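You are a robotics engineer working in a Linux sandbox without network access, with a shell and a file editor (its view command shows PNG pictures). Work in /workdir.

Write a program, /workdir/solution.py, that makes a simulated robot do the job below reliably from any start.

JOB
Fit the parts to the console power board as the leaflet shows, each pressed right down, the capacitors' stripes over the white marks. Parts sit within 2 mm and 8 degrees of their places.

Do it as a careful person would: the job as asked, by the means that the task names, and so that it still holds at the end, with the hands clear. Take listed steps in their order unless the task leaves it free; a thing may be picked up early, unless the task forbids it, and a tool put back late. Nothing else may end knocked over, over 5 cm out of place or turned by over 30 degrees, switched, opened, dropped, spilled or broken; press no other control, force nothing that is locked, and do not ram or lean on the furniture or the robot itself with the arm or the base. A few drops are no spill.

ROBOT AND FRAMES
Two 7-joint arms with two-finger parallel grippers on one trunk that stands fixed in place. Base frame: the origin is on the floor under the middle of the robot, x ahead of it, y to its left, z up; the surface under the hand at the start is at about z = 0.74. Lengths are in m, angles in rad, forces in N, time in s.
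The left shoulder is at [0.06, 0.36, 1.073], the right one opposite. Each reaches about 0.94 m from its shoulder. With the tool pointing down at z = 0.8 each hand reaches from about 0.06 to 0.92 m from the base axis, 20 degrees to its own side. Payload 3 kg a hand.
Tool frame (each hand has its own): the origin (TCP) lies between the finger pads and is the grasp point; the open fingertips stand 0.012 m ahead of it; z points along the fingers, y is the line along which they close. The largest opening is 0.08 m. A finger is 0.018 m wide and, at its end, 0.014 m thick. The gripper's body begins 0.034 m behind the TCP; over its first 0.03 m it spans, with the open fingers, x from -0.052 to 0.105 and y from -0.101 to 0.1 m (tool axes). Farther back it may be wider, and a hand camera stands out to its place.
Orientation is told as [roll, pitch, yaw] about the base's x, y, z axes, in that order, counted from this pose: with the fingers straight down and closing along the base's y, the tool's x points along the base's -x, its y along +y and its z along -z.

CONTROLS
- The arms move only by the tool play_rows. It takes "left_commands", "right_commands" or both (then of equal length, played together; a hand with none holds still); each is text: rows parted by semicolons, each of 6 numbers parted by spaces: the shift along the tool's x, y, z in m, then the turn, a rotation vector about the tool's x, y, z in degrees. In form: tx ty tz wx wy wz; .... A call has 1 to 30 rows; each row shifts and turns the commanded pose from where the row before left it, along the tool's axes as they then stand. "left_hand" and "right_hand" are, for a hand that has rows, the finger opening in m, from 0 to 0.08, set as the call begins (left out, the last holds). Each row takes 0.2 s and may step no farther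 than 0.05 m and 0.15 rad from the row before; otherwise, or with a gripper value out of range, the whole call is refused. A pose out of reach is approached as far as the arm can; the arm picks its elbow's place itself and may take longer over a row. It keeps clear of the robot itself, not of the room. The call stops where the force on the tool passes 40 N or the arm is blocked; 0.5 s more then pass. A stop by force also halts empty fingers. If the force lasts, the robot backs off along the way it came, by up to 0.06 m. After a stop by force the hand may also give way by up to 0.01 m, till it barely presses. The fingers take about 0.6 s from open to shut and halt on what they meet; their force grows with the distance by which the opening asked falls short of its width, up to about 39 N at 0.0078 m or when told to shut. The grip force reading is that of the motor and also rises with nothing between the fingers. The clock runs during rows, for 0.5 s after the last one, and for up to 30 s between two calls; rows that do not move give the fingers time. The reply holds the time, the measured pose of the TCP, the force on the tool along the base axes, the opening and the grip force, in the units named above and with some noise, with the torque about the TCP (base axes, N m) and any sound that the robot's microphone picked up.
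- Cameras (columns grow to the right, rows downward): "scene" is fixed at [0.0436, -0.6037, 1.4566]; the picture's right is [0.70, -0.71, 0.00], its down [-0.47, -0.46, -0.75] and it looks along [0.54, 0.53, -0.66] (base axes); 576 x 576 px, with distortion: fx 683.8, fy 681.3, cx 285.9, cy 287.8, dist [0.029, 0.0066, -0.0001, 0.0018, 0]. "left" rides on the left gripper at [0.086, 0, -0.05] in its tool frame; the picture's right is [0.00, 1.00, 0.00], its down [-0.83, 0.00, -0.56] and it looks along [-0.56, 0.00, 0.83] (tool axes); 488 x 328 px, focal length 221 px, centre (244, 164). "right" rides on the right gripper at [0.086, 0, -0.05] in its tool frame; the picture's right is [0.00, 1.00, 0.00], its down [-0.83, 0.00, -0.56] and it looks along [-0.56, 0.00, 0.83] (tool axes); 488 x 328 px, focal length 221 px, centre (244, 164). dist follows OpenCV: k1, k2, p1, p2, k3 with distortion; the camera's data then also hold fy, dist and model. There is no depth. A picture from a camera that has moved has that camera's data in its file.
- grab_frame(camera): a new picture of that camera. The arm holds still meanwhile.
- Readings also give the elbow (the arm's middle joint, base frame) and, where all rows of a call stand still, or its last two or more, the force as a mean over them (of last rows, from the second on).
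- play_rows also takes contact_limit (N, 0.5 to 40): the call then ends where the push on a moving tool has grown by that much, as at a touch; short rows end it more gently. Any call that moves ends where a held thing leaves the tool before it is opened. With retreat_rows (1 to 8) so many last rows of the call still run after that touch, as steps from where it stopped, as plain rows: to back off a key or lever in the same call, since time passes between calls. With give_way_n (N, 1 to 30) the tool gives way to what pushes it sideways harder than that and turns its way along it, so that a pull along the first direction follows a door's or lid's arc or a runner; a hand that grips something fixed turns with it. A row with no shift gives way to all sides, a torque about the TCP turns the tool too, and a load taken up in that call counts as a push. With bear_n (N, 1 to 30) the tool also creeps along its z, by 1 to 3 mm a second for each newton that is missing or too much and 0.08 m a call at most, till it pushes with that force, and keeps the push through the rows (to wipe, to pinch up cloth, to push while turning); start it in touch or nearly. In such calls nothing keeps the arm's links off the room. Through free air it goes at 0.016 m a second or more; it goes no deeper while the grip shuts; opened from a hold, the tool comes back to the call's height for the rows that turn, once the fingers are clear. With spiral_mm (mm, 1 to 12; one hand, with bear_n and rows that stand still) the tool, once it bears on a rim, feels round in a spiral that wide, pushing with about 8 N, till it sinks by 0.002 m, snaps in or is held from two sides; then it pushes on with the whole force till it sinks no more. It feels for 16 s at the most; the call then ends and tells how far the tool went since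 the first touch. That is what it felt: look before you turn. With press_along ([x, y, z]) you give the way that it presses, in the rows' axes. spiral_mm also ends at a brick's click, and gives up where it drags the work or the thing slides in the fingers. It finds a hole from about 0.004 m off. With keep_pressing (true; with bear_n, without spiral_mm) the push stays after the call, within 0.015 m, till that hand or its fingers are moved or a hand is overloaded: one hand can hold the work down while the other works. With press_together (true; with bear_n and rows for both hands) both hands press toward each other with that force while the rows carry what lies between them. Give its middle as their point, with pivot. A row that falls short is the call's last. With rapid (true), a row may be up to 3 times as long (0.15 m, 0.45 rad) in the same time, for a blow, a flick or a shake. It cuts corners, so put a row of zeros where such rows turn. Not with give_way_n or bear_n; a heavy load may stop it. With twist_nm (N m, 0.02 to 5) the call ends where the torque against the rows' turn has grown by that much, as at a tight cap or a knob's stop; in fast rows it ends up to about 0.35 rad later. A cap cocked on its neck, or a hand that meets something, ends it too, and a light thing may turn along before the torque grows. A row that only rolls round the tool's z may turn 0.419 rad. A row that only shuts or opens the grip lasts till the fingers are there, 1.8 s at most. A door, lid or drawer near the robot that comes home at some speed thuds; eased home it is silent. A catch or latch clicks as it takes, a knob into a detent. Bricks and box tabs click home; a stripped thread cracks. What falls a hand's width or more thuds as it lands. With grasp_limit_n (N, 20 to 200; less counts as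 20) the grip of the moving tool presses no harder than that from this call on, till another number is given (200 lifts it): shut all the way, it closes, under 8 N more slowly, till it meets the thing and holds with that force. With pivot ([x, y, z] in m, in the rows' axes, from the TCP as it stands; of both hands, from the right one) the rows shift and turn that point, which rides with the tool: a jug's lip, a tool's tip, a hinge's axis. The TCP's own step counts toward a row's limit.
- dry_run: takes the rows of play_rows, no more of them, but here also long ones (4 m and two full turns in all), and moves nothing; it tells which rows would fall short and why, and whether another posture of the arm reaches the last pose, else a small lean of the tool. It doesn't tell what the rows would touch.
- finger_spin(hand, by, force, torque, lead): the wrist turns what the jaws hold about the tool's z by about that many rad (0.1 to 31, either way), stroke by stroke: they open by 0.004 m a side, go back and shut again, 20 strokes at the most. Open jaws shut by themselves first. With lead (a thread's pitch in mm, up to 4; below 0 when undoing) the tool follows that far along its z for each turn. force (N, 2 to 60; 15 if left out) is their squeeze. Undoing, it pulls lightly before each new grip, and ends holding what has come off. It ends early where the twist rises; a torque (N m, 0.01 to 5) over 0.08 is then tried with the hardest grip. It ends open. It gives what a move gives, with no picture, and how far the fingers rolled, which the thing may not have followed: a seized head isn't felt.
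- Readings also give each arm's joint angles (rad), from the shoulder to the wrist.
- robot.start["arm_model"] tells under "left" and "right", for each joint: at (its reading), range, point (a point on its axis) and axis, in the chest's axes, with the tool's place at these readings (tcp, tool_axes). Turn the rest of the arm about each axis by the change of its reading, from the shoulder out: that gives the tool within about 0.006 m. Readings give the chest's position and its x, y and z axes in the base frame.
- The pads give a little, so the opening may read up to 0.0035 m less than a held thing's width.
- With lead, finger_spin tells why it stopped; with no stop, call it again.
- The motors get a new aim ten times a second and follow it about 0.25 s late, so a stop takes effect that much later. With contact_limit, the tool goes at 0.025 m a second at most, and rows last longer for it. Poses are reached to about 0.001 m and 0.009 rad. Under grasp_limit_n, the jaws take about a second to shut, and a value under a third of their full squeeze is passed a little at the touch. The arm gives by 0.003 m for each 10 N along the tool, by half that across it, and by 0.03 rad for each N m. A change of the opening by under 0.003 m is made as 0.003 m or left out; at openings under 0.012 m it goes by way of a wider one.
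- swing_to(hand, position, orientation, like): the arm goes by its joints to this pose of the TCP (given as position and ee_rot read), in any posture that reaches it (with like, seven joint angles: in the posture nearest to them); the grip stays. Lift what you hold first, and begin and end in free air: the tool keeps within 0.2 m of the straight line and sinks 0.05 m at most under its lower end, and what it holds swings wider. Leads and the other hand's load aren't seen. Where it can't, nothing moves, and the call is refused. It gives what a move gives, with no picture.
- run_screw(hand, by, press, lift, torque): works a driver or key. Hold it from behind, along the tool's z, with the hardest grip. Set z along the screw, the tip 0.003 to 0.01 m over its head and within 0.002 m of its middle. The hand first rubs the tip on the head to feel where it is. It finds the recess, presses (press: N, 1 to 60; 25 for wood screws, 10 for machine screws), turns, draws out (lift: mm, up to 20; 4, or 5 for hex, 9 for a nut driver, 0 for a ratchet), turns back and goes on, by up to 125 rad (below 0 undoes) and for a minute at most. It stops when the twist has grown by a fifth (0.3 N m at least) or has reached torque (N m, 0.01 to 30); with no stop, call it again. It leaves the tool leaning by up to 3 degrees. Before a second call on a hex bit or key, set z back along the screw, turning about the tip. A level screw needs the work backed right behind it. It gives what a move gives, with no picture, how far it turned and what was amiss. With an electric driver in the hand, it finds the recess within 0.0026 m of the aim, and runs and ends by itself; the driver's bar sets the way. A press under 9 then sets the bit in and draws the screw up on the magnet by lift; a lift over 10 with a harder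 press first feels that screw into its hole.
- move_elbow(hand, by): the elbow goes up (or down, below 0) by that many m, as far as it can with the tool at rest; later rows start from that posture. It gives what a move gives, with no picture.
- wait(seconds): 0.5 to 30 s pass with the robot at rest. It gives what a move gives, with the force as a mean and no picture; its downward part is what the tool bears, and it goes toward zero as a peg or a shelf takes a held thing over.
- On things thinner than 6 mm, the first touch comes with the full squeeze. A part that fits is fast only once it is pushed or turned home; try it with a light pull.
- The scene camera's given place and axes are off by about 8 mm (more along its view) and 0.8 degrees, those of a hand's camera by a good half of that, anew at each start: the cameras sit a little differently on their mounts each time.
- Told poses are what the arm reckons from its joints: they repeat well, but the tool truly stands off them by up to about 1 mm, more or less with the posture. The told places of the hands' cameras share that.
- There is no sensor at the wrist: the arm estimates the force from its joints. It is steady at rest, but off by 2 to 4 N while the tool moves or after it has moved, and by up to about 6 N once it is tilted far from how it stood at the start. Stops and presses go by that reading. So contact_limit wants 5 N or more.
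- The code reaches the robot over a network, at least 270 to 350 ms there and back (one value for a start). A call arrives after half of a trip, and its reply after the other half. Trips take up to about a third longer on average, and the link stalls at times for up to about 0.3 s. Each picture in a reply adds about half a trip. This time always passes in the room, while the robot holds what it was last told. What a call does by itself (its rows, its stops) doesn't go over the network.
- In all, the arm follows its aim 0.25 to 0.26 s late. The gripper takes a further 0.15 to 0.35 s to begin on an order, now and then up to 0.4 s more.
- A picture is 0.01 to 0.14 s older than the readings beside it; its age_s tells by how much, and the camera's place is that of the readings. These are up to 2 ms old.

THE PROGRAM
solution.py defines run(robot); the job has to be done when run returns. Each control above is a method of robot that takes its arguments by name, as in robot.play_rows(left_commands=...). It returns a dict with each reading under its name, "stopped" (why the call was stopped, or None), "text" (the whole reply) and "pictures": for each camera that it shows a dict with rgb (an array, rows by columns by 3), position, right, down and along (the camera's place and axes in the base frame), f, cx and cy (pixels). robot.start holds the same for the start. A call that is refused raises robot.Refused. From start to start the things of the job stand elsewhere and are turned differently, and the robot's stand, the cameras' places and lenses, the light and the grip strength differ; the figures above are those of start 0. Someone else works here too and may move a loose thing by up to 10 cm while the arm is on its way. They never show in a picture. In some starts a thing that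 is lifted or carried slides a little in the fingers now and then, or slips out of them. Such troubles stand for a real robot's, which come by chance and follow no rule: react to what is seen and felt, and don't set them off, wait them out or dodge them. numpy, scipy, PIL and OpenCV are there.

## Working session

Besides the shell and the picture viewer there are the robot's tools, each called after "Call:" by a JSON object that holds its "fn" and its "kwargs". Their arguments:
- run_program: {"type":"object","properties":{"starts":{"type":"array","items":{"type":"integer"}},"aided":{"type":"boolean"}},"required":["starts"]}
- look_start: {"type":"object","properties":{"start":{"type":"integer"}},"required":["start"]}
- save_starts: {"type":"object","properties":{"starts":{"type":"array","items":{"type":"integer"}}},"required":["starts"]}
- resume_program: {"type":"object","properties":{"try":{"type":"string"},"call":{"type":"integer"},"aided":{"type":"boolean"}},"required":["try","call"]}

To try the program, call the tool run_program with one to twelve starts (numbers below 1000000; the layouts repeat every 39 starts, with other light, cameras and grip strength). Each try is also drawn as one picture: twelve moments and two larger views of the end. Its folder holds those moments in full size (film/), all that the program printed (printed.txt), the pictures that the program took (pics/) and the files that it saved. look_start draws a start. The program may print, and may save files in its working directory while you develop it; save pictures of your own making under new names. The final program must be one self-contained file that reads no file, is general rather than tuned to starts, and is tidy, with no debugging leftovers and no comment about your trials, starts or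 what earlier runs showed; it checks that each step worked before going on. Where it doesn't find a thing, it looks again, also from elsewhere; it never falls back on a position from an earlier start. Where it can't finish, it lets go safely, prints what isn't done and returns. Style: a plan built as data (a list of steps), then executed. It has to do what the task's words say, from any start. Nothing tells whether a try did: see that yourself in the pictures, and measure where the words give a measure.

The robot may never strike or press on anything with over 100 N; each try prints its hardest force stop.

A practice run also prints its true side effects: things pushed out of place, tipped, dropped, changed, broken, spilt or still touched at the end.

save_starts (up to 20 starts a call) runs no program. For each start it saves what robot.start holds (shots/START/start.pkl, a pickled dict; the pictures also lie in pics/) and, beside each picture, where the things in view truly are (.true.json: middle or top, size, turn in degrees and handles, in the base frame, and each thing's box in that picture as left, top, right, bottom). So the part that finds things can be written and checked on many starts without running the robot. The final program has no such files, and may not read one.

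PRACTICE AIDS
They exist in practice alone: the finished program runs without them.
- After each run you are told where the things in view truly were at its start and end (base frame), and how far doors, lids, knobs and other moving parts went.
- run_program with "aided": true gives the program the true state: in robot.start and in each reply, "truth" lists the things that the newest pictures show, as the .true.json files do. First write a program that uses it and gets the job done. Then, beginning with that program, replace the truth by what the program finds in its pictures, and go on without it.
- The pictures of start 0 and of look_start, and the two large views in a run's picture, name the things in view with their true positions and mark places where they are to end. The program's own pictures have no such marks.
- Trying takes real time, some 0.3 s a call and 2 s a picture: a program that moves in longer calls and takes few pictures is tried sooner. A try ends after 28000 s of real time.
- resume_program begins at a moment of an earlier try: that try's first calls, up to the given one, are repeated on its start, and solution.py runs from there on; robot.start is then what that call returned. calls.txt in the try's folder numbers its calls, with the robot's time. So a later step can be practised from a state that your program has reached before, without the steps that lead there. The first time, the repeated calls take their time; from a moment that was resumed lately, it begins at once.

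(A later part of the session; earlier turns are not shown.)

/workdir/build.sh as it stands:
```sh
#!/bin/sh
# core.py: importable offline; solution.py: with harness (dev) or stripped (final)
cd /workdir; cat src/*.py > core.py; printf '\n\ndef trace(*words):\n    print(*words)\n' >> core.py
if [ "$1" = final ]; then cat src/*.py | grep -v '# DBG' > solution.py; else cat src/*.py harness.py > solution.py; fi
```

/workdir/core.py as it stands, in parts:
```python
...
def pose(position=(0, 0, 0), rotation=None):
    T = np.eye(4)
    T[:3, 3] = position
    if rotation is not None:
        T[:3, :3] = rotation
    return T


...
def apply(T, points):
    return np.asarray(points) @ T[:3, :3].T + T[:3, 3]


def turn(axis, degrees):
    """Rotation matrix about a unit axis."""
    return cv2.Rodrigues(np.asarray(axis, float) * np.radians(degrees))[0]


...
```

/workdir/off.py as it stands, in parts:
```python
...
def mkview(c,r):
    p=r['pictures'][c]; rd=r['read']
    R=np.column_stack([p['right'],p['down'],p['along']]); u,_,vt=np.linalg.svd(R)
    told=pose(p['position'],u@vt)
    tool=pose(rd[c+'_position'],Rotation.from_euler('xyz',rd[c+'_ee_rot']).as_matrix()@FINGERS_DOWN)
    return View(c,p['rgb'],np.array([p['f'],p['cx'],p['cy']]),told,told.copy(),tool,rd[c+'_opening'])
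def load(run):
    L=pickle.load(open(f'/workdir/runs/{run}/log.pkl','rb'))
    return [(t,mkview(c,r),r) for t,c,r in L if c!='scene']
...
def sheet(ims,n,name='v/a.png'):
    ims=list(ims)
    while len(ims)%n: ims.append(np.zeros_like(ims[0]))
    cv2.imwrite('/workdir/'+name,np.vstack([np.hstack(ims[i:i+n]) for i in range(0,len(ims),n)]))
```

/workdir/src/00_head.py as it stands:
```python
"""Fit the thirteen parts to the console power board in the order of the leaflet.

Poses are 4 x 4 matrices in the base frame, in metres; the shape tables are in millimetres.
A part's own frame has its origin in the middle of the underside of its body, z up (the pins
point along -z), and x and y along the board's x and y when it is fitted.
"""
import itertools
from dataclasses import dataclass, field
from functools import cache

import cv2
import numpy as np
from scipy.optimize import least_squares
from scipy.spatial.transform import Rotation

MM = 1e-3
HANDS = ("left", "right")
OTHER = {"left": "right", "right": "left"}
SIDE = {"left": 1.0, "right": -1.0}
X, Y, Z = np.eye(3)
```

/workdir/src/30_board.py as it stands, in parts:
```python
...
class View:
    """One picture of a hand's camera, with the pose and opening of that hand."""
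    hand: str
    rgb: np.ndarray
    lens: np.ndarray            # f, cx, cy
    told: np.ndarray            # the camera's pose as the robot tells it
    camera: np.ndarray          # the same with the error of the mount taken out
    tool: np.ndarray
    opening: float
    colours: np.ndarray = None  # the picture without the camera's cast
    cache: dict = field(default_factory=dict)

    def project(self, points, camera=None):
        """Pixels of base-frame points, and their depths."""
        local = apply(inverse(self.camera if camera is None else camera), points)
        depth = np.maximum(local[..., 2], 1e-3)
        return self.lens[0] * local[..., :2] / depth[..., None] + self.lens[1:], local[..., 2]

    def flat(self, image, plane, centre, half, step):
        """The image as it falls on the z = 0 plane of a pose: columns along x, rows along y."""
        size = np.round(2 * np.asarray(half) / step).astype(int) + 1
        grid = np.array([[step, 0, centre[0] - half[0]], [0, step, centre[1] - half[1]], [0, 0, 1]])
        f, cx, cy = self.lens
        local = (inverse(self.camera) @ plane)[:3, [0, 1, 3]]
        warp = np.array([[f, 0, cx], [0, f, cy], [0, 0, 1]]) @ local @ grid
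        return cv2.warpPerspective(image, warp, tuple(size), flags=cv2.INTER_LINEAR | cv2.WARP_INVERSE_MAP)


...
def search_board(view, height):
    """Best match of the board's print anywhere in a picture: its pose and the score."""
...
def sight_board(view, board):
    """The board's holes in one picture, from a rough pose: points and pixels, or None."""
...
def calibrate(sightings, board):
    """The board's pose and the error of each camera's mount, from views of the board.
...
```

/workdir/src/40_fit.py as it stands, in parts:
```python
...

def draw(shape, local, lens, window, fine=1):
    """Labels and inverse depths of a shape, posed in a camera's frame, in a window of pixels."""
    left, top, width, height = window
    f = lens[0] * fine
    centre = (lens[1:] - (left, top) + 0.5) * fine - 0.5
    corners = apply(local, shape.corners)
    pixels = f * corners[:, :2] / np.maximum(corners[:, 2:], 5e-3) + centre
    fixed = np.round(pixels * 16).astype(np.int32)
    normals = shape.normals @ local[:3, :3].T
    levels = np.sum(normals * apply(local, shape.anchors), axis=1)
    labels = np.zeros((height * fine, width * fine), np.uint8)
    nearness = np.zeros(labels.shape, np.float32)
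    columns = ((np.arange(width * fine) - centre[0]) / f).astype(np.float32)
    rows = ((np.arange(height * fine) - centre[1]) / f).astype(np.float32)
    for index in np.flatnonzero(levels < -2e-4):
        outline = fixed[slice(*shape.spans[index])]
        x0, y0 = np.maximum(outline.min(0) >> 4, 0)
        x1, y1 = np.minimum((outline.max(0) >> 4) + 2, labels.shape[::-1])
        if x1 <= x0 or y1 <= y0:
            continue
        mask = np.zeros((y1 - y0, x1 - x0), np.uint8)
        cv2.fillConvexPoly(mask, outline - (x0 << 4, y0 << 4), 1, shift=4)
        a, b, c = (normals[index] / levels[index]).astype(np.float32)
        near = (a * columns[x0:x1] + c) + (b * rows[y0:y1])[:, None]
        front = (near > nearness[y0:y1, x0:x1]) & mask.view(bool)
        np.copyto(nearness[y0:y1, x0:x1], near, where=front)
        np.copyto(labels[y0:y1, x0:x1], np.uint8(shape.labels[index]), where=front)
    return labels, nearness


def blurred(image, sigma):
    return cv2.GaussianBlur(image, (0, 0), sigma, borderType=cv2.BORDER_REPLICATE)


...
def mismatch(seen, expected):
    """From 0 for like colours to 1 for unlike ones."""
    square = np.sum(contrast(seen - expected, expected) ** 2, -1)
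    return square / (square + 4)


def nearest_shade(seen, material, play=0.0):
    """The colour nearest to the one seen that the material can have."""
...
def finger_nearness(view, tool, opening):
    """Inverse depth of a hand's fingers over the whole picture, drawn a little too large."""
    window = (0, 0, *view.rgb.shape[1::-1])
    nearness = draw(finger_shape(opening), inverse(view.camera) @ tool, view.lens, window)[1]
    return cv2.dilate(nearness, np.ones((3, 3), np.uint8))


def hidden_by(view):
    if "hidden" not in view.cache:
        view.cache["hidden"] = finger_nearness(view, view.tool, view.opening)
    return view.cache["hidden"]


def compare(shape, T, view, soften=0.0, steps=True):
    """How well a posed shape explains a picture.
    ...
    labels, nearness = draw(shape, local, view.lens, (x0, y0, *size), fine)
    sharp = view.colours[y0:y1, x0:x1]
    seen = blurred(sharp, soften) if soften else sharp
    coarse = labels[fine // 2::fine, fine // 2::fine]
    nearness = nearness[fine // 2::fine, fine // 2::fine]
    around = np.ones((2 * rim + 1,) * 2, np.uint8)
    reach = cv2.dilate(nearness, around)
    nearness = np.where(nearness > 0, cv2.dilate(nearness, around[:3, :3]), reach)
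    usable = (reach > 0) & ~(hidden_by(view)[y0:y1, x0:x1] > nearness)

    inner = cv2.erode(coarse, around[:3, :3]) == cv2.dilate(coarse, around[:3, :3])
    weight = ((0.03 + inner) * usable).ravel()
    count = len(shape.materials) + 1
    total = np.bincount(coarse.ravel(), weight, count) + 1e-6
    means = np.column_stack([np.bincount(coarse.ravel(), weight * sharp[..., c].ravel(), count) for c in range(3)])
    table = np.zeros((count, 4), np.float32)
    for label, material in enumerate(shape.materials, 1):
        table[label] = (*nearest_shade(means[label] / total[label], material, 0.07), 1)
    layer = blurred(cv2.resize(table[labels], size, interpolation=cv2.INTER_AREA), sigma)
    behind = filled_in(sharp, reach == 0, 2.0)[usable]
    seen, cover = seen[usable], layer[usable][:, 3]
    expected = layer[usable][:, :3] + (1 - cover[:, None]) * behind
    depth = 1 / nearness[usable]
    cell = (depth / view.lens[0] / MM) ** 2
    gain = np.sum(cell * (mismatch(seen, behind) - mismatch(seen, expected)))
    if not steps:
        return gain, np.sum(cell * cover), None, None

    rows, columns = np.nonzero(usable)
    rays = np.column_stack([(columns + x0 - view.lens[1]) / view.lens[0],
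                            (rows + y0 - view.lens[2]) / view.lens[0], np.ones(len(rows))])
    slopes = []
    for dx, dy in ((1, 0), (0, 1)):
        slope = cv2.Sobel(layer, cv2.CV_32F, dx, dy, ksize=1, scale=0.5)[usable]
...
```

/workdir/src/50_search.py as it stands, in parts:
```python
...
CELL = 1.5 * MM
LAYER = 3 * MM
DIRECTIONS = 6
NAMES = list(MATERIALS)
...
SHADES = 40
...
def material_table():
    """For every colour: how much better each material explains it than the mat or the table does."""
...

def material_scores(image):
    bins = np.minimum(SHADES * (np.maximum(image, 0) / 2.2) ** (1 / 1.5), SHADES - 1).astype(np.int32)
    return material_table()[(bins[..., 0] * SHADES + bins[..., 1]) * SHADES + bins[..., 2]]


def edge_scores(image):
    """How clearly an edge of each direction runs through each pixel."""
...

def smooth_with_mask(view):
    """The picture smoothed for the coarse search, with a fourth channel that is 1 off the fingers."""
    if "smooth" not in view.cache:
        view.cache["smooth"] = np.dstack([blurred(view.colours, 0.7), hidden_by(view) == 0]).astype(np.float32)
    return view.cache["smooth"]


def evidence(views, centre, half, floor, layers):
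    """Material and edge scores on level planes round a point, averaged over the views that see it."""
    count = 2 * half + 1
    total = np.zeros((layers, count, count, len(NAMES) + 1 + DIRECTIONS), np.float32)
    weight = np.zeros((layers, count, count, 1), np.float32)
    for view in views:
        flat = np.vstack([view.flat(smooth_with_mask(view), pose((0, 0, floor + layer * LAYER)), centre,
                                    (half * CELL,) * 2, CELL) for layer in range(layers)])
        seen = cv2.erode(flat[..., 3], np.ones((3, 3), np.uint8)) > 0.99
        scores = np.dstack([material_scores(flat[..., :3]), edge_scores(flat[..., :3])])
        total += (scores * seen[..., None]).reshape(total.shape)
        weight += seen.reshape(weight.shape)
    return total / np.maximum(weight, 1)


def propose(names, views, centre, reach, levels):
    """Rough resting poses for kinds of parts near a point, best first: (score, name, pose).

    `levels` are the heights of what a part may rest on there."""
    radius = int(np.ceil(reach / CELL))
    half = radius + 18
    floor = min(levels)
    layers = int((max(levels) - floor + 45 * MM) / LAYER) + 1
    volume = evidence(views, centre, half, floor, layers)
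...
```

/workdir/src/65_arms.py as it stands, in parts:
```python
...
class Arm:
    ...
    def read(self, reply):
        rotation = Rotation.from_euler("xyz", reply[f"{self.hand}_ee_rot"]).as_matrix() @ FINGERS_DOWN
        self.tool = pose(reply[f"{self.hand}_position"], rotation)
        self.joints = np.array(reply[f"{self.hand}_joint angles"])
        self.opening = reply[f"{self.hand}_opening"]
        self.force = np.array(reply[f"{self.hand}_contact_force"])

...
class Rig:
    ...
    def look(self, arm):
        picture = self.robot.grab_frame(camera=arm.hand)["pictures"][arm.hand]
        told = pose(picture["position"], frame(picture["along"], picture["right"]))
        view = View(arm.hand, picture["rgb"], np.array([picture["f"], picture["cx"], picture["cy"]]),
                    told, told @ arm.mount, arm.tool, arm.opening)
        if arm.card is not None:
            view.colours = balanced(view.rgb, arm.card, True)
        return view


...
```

Call:
{"fn": "run_program", "kwargs": {"starts": [0,4,6,8], "aided": true}}

```text
start 0: the program ran to its end; ended at 71 s after 46 calls; force stops 0; side effects: none; picture: runs/008_start0/film.png
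truly, at the start (base frame, m): mains connector middle [0.357, 0.137, 0.751], turned 155.0 degrees; disc varistor middle [0.465, 0.13, 0.763], turned -90.0 degrees; film capacitor middle [0.605, -0.31, 0.763], turned 0.0 degrees; copper choke middle [0.456, -0.165, 0.758], turned 140.0 degrees; bridge rectifier middle [0.465, -0.25, 0.763], turned 90.0 degrees; large capacitor middle [0.486, 0.325, 0.751], turned -43.0 degrees; large capacitor middle [0.509, -0.299, 0.759], turned 2.0 degrees; transistor heat sink middle [0.39, -0.058, 0.756], turned -94.0 degrees; transformer middle [0.508, -0.404, 0.765], turned -136.0 degrees; small capacitor middle [0.725, 0.157, 0.748], turned 175.0 degrees; small capacitor middle [0.654, -0.251, 0.756], turned -84.0 degrees; small capacitor middle [0.49, 0.05, 0.756], turned 175.0 degrees; output connector middle [0.414, -0.286, 0.755], turned -73.0 degrees; leaflet middle [0.78, -0.09, 0.873], turned -90.0 degrees; console power board middle [0.565, -0.09, 0.757], turned -90.0 degrees; green job tray middle [0.525, -0.09, 0.767], turned -90.0 degrees
truly, at the end (base frame, m): mains connector middle [0.357, 0.137, 0.751], turned 155.0 degrees; disc varistor middle [0.465, 0.13, 0.763], turned -90.0 degrees; film capacitor middle [0.605, -0.31, 0.763], turned 0.0 degrees; copper choke middle [0.456, -0.165, 0.758], turned 140.0 degrees; bridge rectifier middle [0.465, -0.25, 0.763], turned 90.0 degrees; large capacitor middle [0.486, 0.325, 0.751], turned -43.0 degrees; large capacitor middle [0.509, -0.299, 0.759], turned 2.0 degrees; transistor heat sink middle [0.39, -0.058, 0.756], turned -94.0 degrees; transformer middle [0.508, -0.404, 0.765], turned -136.0 degrees; small capacitor middle [0.725, 0.157, 0.748], turned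 175.0 degrees; small capacitor middle [0.654, -0.251, 0.756], turned -84.0 degrees; small capacitor middle [0.49, 0.05, 0.756], turned 175.0 degrees; output connector middle [0.414, -0.286, 0.755], turned -73.0 degrees; console power board middle [0.565, -0.09, 0.757], turned -90.0 degrees; green job tray middle [0.525, -0.09, 0.767], turned -90.0 degrees; leaflet middle [0.78, -0.09, 0.873], turned -90.0 degrees
truly, parts that move: white parts box inner wall turns from 90 (shut) to 0 (open) degrees: 0 at the start, 0 to 0 on the way, 0 at the end; white parts box wall top turns from 90 (shut) to 0 (open) degrees: -0 at the start, -0 to -0 on the way, -0 at the end

start 4: the program ran to its end; ended at 75 s after 46 calls; force stops 0; side effects: none; picture: runs/008_start4/film.png
truly, at the start (base frame, m): mains connector middle [0.375, 0.189, 0.757], turned 109.0 degrees; disc varistor middle [0.365, 0.13, 0.763], turned -90.0 degrees; film capacitor middle [0.538, -0.296, 0.753], turned 161.0 degrees; copper choke middle [0.302, 0.121, 0.758], turned -66.0 degrees; bridge rectifier middle [0.365, -0.25, 0.763], turned 90.0 degrees; large capacitor middle [0.445, 0.176, 0.759], turned 77.0 degrees; large capacitor middle [0.408, -0.326, 0.759], turned -177.0 degrees; transistor heat sink middle [0.346, -0.011, 0.756], turned -169.0 degrees; transformer middle [0.473, -0.392, 0.765], turned -163.0 degrees; small capacitor middle [0.537, 0.219, 0.756], turned -76.0 degrees; small capacitor middle [0.482, -0.241, 0.756], turned 8.0 degrees; small capacitor middle [0.325, 0.06, 0.756], turned -1.0 degrees; output connector middle [0.351, -0.057, 0.755], turned 131.0 degrees; leaflet middle [0.683, -0.037, 0.873], turned -90.0 degrees; console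 power board middle [0.465, -0.09, 0.757], turned -90.0 degrees; green job tray middle [0.425, -0.09, 0.767], turned -90.0 degrees
truly, at the end (base frame, m): mains connector middle [0.375, 0.189, 0.757], turned 109.0 degrees; disc varistor middle [0.365, 0.13, 0.763], turned -90.0 degrees; film capacitor middle [0.538, -0.296, 0.753], turned 161.0 degrees; copper choke middle [0.302, 0.121, 0.758], turned -66.0 degrees; bridge rectifier middle [0.365, -0.25, 0.763], turned 90.0 degrees; large capacitor middle [0.445, 0.176, 0.759], turned 77.0 degrees; large capacitor middle [0.408, -0.326, 0.759], turned -177.0 degrees; transistor heat sink middle [0.346, -0.011, 0.756], turned -169.0 degrees; transformer middle [0.473, -0.392, 0.765], turned -163.0 degrees; small capacitor middle [0.537, 0.219, 0.756], turned -76.0 degrees; small capacitor middle [0.482, -0.241, 0.756], turned 8.0 degrees; small capacitor middle [0.325, 0.06, 0.756], turned -1.0 degrees; output connector middle [0.351, -0.057, 0.755], turned 131.0 degrees; console power board middle [0.465, -0.09, 0.757], turned -90.0 degrees; green job tray middle [0.425, -0.09, 0.767], turned -90.0 degrees; leaflet middle [0.683, -0.037, 0.873], turned -90.0 degrees

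start 6: the program ran to its end; ended at 74 s after 44 calls; force stops 0; side effects: none; picture: runs/008_start6/film.png
truly, at the start (base frame, m): mains connector middle [0.593, 0.309, 0.757], turned 64.0 degrees; disc varistor middle [0.565, 0.23, 0.763], turned -90.0 degrees; film capacitor middle [0.749, -0.188, 0.753], turned -83.0 degrees; copper choke middle [0.483, 0.275, 0.758], turned 6.0 degrees; bridge rectifier middle [0.565, -0.15, 0.763], turned 90.0 degrees; large capacitor middle [0.635, 0.23, 0.771], turned -90.0 degrees; large capacitor middle [0.642, -0.298, 0.759], turned -132.0 degrees; transistor heat sink middle [0.714, 0.337, 0.756], turned -112.0 degrees; transformer middle [0.513, 0.112, 0.765], turned 165.0 degrees; small capacitor middle [0.705, 0.23, 0.766], turned 90.0 degrees; small capacitor middle [0.705, -0.15, 0.766], turned -90.0 degrees; small capacitor middle [0.458, 0.114, 0.748], turned 170.0 degrees; output connector middle [0.52, -0.182, 0.755], turned -120.0 degrees; console power board middle [0.665, 0.01, 0.757], turned -90.0 degrees; green job tray middle [0.625, 0.01, 0.767], turned -90.0 degrees; leaflet middle [0.88, 0.01, 0.873], turned -90.0 degrees
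truly, at the end (base frame, m): mains connector middle [0.593, 0.309, 0.757], turned 64.0 degrees; disc varistor middle [0.565, 0.23, 0.763], turned -90.0 degrees; film capacitor middle [0.749, -0.188, 0.753], turned -83.0 degrees; copper choke middle [0.483, 0.275, 0.758], turned 6.0 degrees; bridge rectifier middle [0.565, -0.15, 0.763], turned 90.0 degrees; large capacitor middle [0.635, 0.23, 0.771], turned -90.0 degrees; large capacitor middle [0.642, -0.298, 0.759], turned -132.0 degrees; transistor heat sink middle [0.714, 0.337, 0.756], turned -112.0 degrees; transformer middle [0.513, 0.112, 0.765], turned 165.0 degrees; small capacitor middle [0.705, 0.23, 0.766], turned 90.0 degrees; small capacitor middle [0.705, -0.15, 0.766], turned -90.0 degrees; small capacitor middle [0.458, 0.114, 0.748], turned 170.0 degrees; output connector middle [0.52, -0.182, 0.755], turned -120.0 degrees; console power board middle [0.665, 0.01, 0.757], turned -90.0 degrees; leaflet middle [0.88, 0.01, 0.873], turned -90.0 degrees; green job tray middle [0.625, 0.01, 0.767], turned -90.0 degrees
truly, parts that move: white parts box inner wall turns from 90 (shut) to 0 (open) degrees: 0 at the start, 0 to 0 on the way, 0 at the end; white parts box right front ear turns from 90 (shut) to 0 (open) degrees: -0 at the start, -0 to -0 on the way, -0 at the end; white parts box wall top turns from 90 (shut) to 0 (open) degrees: -0 at the start, -0 to -0 on the way, -0 at the end

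start 8: the program ran to its end; ended at 78 s after 46 calls; force stops 0; side effects: none; picture: runs/008_start8/film.png
truly, at the start (base frame, m): mains connector middle [0.444, 0.318, 0.749], turned -80.0 degrees; disc varistor middle [0.365, 0.18, 0.763], turned -90.0 degrees; film capacitor middle [0.516, -0.325, 0.753], turned -106.0 degrees; copper choke middle [0.355, -0.075, 0.758], turned 65.0 degrees; bridge rectifier middle [0.365, -0.2, 0.763], turned 90.0 degrees; large capacitor middle [0.464, 0.155, 0.759], turned 142.0 degrees; large capacitor middle [0.442, -0.293, 0.759], turned -79.0 degrees; transistor heat sink middle [0.409, 0.275, 0.756], turned -8.0 degrees; transformer middle [0.331, -0.32, 0.765], turned -14.0 degrees; small capacitor middle [0.536, 0.208, 0.756], turned -99.0 degrees; small capacitor middle [0.53, -0.194, 0.756], turned -153.0 degrees; small capacitor middle [0.316, 0.069, 0.756], turned -81.0 degrees; output connector middle [0.54, -0.24, 0.755], turned -173.0 degrees; leaflet middle [0.68, -0.04, 0.873], turned -90.0 degrees; console power board middle [0.465, -0.04, 0.757], turned -90.0 degrees; green job tray middle [0.425, -0.04, 0.767], turned -90.0 degrees
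truly, at the end (base frame, m): mains connector middle [0.444, 0.318, 0.749], turned -80.0 degrees; disc varistor middle [0.365, 0.18, 0.763], turned -90.0 degrees; film capacitor middle [0.516, -0.325, 0.753], turned -106.0 degrees; copper choke middle [0.355, -0.075, 0.758], turned 65.0 degrees; bridge rectifier middle [0.365, -0.2, 0.763], turned 90.0 degrees; large capacitor middle [0.464, 0.155, 0.759], turned 142.0 degrees; large capacitor middle [0.442, -0.293, 0.759], turned -79.0 degrees; transistor heat sink middle [0.409, 0.275, 0.756], turned -8.0 degrees; transformer middle [0.331, -0.32, 0.765], turned -14.0 degrees; small capacitor middle [0.536, 0.208, 0.756], turned -99.0 degrees; small capacitor middle [0.53, -0.194, 0.756], turned -153.0 degrees; small capacitor middle [0.316, 0.069, 0.756], turned -81.0 degrees; output connector middle [0.54, -0.24, 0.755], turned -173.0 degrees; console power board middle [0.465, -0.04, 0.757], turned -90.0 degrees; green job tray middle [0.425, -0.04, 0.767], turned -90.0 degrees; leaflet middle [0.68, -0.04, 0.873], turned -90.0 degrees
truly, parts that move: white parts box inner wall turns from 90 (shut) to 0 (open) degrees: 0 at the start, 0 to 0 on the way, 0 at the end; white parts box wall top turns from 90 (shut) to 0 (open) degrees: -0 at the start, -0 to -0 on the way, -0 at the end; white parts box left front ear turns from 90 (shut) to 0 (open) degrees: -0 at the start, -0 to -0 on the way, -0 at the end
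```

```bash
cd /workdir && cat >> off.py <<'E'
def readlog(run):
    out=[]
    with open(f'/workdir/runs/{run}/log.pkl','rb') as f:
        while True:
            try: out.append(pickle.load(f))
            except EOFError: return out
def unpack(r):
    r=dict(r); r['pictures']={c:{**p,'rgb':cv2.imdecode(p['rgb'],1)} for c,p in r.get('pictures',{}).items()}
    return r
class Replay:
    class Refused(Exception): pass
    def __init__(s,run,strict=True):
        s.log=readlog(run); s.start=unpack(s.log[0][2]); s.i=0; s.strict=strict
    def __getattr__(s,name):
        def call(**a):
            s.i+=1
            if s.i>=len(s.log): raise KeyboardInterrupt('end of log')
            n,b,r=s.log[s.i]
            if n!=name or (s.strict and a!=b): raise KeyboardInterrupt(f'diverged at {s.i}: {n} {str(b)[:100]} / {name} {str(a)[:100]}')
            if 'refused' in r: raise s.Refused(r['refused'])
            return unpack(r)
        return call
def views_of(run):
    out=[];last=None
    for i,(n,a,r) in enumerate(readlog(run)):
        if n=='grab_frame':
            v=mkview(a['camera'],{**unpack(r),'read':last}); v.call=i; out.append(v)
        elif 'left_position' in r: last=r
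    return out
def truth_of(run):
    D={}
    for n,a,r in readlog(run):
        for t in r.get('truth',[]):
            old=[k for k in D if k[0]==t['name'] and np.linalg.norm(np.subtract(k[1],t['centre']))<0.015]
            for k in old: del D[k]
            D[t['name'],tuple(t['centre'])]=t
    return list(D.values())
E
grep -c True runs/008*/trace.txt; grep -h False runs/008*/trace.txt; python3 - <<'E'
from off import *
V=views_of('008_start0')
print(len(V))
sheet([cv2.rotate(v.rgb[...,::-1],cv2.ROTATE_180) for v in V[6:11]+V[16:21]+V[:2]],4)
E
```

```text
runs/008_start0/trace.txt:20
runs/008_start4/trace.txt:20
runs/008_start6/trace.txt:19
runs/008_start8/trace.txt:20
[34 59s cpu1] calib right False
21
```

View /workdir/v/a.png

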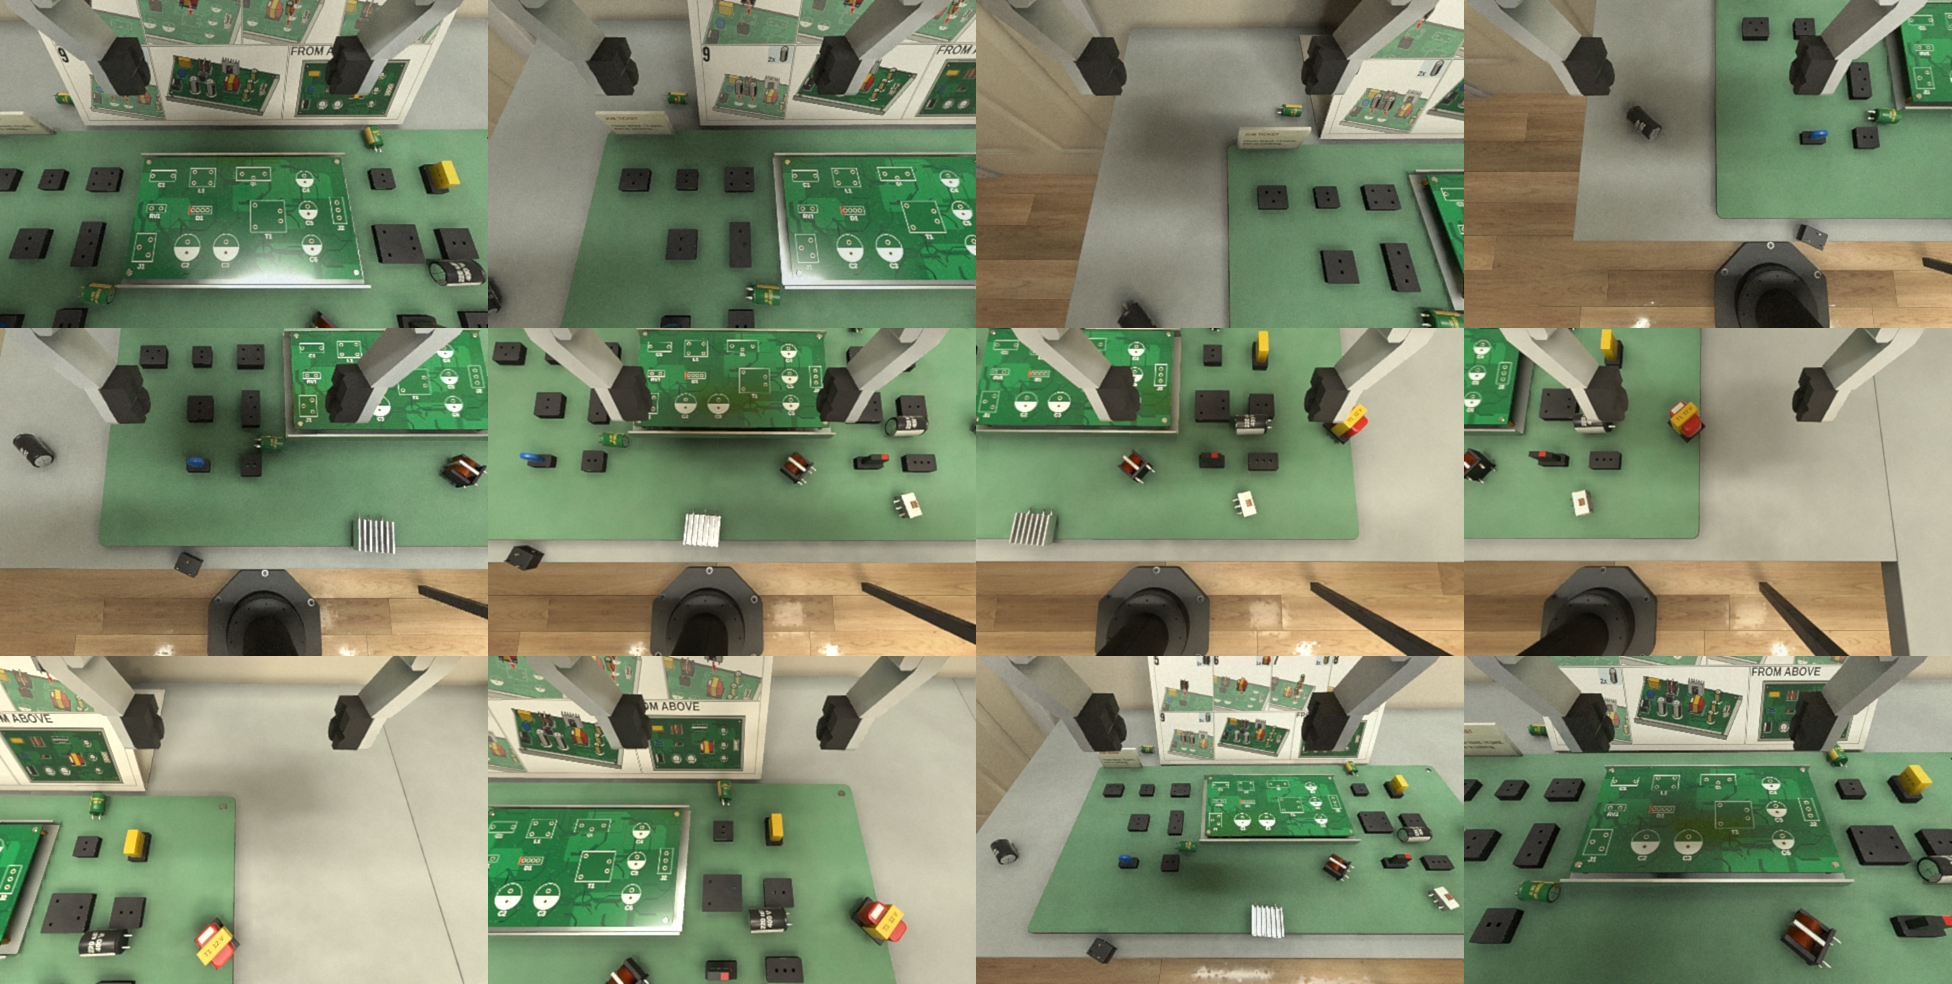

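```bash
cd /workdir && python3 - <<'E'
s=open('src/30_board.py').read()
s=s.replace("""    colours: np.ndarray = None  # the picture without the camera's cast
    cache: dict = field(default_factory=dict)
""","""    colours: np.ndarray = None  # the picture without the camera's cast
    hidden: np.ndarray = None   # inverse depth of what may stand in front of a part
    ground: np.ndarray = None   # which of GROUNDS each pixel shows where no part lies
""")
s=s.replace("""    def flat(self""","""    def sample(self, image, points):
        \"\"\"The image's values at base-frame points, and whether each point is in the picture.\"\"\"
        pixels, depths = self.project(points)
        limits = np.array(image.shape[1::-1]) - 1
        inside = np.all((pixels > 0) & (pixels < limits), -1) & (depths > 0.02)
        at = np.clip(np.round(pixels), 0, limits).astype(int)
        inside &= self.hidden[at[..., 1], at[..., 0]] * (depths - 0.03) < 1
        return image[at[..., 1], at[..., 0]], inside

    def flat(self""")
open('src/30_board.py','w').write(s)

s=open('src/40_fit.py').read()
s=s.replace('''def draw(shape, local, lens, window, fine=1):''','''NEAREST = 0.01
GROUNDS = ("other", "table", "mat", "pad", "board")


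def cut_off(corners):
    """What is left of a face, given in a camera's frame, in front of the lens."""
    kept = []
    for a, b in zip(corners, np.roll(corners, -1, 0)):
        if a[2] >= NEAREST:
            kept.append(a)
        if (a[2] < NEAREST) != (b[2] < NEAREST):
            kept.append(a + (b - a) * (NEAREST - a[2]) / (b[2] - a[2]))
    return np.reshape(kept, (-1, 3))


def draw(shape, local, lens, window, fine=1):''')
s=s.replace("""    corners = apply(local, shape.corners)
    pixels = f * corners[:, :2] / np.maximum(corners[:, 2:], 5e-3) + centre
    fixed = np.round(pixels * 16).astype(np.int32)
""","""
    def fixed_point(points):
        return np.round(16 * (f * points[:, :2] / np.maximum(points[:, 2:], NEAREST) + centre)).astype(np.int32)

    corners = apply(local, shape.corners)
    fixed, all_in_front = fixed_point(corners), corners[:, 2].min() >= NEAREST
""")
s=s.replace("""        outline = fixed[slice(*shape.spans[index])]
""","""        span = slice(*shape.spans[index])
        outline = fixed[span] if all_in_front else fixed_point(cut_off(corners[span]))
        if len(outline) < 3:
            continue
""")
s=s.replace('''def hidden_by(view):
    if "hidden" not in view.cache:
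        view.cache["hidden"] = finger_nearness(view, view.tool, view.opening)
    return view.cache["hidden"]


''','')
s=s.replace("hidden_by(view)[","view.hidden[")
s=s.replace("""    gain = np.sum(cell * (mismatch(seen, behind) - mismatch(seen, expected)))
""","""    without = mismatch(seen, behind)
    if view.ground is not None:
        pad = view.ground[y0:y1, x0:x1][usable] == GROUNDS.index("pad")
        without[pad] = np.minimum(without[pad], mismatch(seen[pad], nearest_shade(seen[pad], "black", 0.04)))
    gain = np.sum(cell * (without - mismatch(seen, expected)))
""")
open('src/40_fit.py','w').write(s)

s=open('src/50_search.py').read()
a=s.index("def smooth_with_mask"); b=s.index("def propose")
s=s[:a]+'''def evidence(views, centre, half, floor, layers):
    """Material and edge scores on level planes round a point, averaged over the views that see it."""
    count = 2 * half + 1
    total = np.zeros((layers, count, count, len(NAMES) + 1 + DIRECTIONS), np.float32)
    weight = np.zeros((layers, count, count, 1), np.float32)
    for view in views:
        free = view.hidden * (view.project([*centre, floor])[1] - 0.045) < 1
        image = np.dstack([blurred(view.colours, 0.7), free, view.ground == GROUNDS.index("pad")]).astype(np.float32)
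        flat = np.vstack([view.flat(image, pose((0, 0, floor + layer * LAYER)), centre, (half * CELL,) * 2, CELL)
                          for layer in range(layers)])
        seen = cv2.erode(flat[..., 3], np.ones((3, 3), np.uint8)) > 0.99
        scores = np.dstack([material_scores(flat[..., :3], flat[..., 4]), edge_scores(flat[..., :3])])
        total += (scores * seen[..., None]).reshape(total.shape)
        weight += seen.reshape(weight.shape)
    return total / np.maximum(weight, 1)


'''+s[b:]
s=s.replace('''def material_scores(image):
    bins = np.minimum(SHADES * (np.maximum(image, 0) / 2.2) ** (1 / 1.5), SHADES - 1).astype(np.int32)
    return material_table()[(bins[..., 0] * SHADES + bins[..., 1]) * SHADES + bins[..., 2]]
''','''def material_scores(image, on_pad):
    """The table's rows for each pixel; black counts as ground where a pad is expected."""
    bins = np.minimum(SHADES * (np.maximum(image, 0) / 2.2) ** (1 / 1.5), SHADES - 1).astype(np.int32)
    scores = material_table()[(bins[..., 0] * SHADES + bins[..., 1]) * SHADES + bins[..., 2]]
    return scores - (on_pad * np.maximum(scores[..., NAMES.index("black")], 0))[..., None]
''')
open('src/50_search.py','w').write(s)

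s=open('src/65_arms.py').read()
s=s.replace("""        if arm.card is not None:
            view.colours""","""        view.hidden = finger_nearness(view, view.tool, view.opening)
        if arm.card is not None:
            view.colours""")
open('src/65_arms.py','w').write(s)
s=open('src/00_head.py').read()
s=s.replace("from dataclasses import dataclass, field","from dataclasses import dataclass, replace")
open('src/00_head.py','w').write(s)
E
cat > t11.py <<'E'
from off import *
V=views_of('008_start0')
board,sc=search_board(V[0],0.765); print(sc)
S=[]
for v in V:
    s=sight_board(v,board)
    if s: S.append((v,s[0],s[1]))
print(len(S))
board,m=calibrate(S,board)
tray=board@pose((0,-0.04,-0.018))
ims=[]
for v in (V[7],V[8],V[19],V[20]):
    v.camera=v.told@m[v.hand]
    for T,c,h in ((tray@pose((0,0.1585,-0.008),turn(X,70)),(0.22*np.sign(-v.camera[1,3]+board[1,3]),0.05),(0.12,0.07)),):
        ims.append(v.flat(v.rgb,T,c,h,0.0005)[::-1,:,::-1])
for v in (V[7],V[8],V[6],V[9]):
    v.camera=v.told@m[v.hand]
    ims.append(v.flat(v.rgb,tray,(-0.26,0.15),(0.12,0.07),0.0005)[::-1,:,::-1])
sheet(ims,4)
E
./build.sh; python3 t11.py
```

```text
0.6820714455559316
17
```

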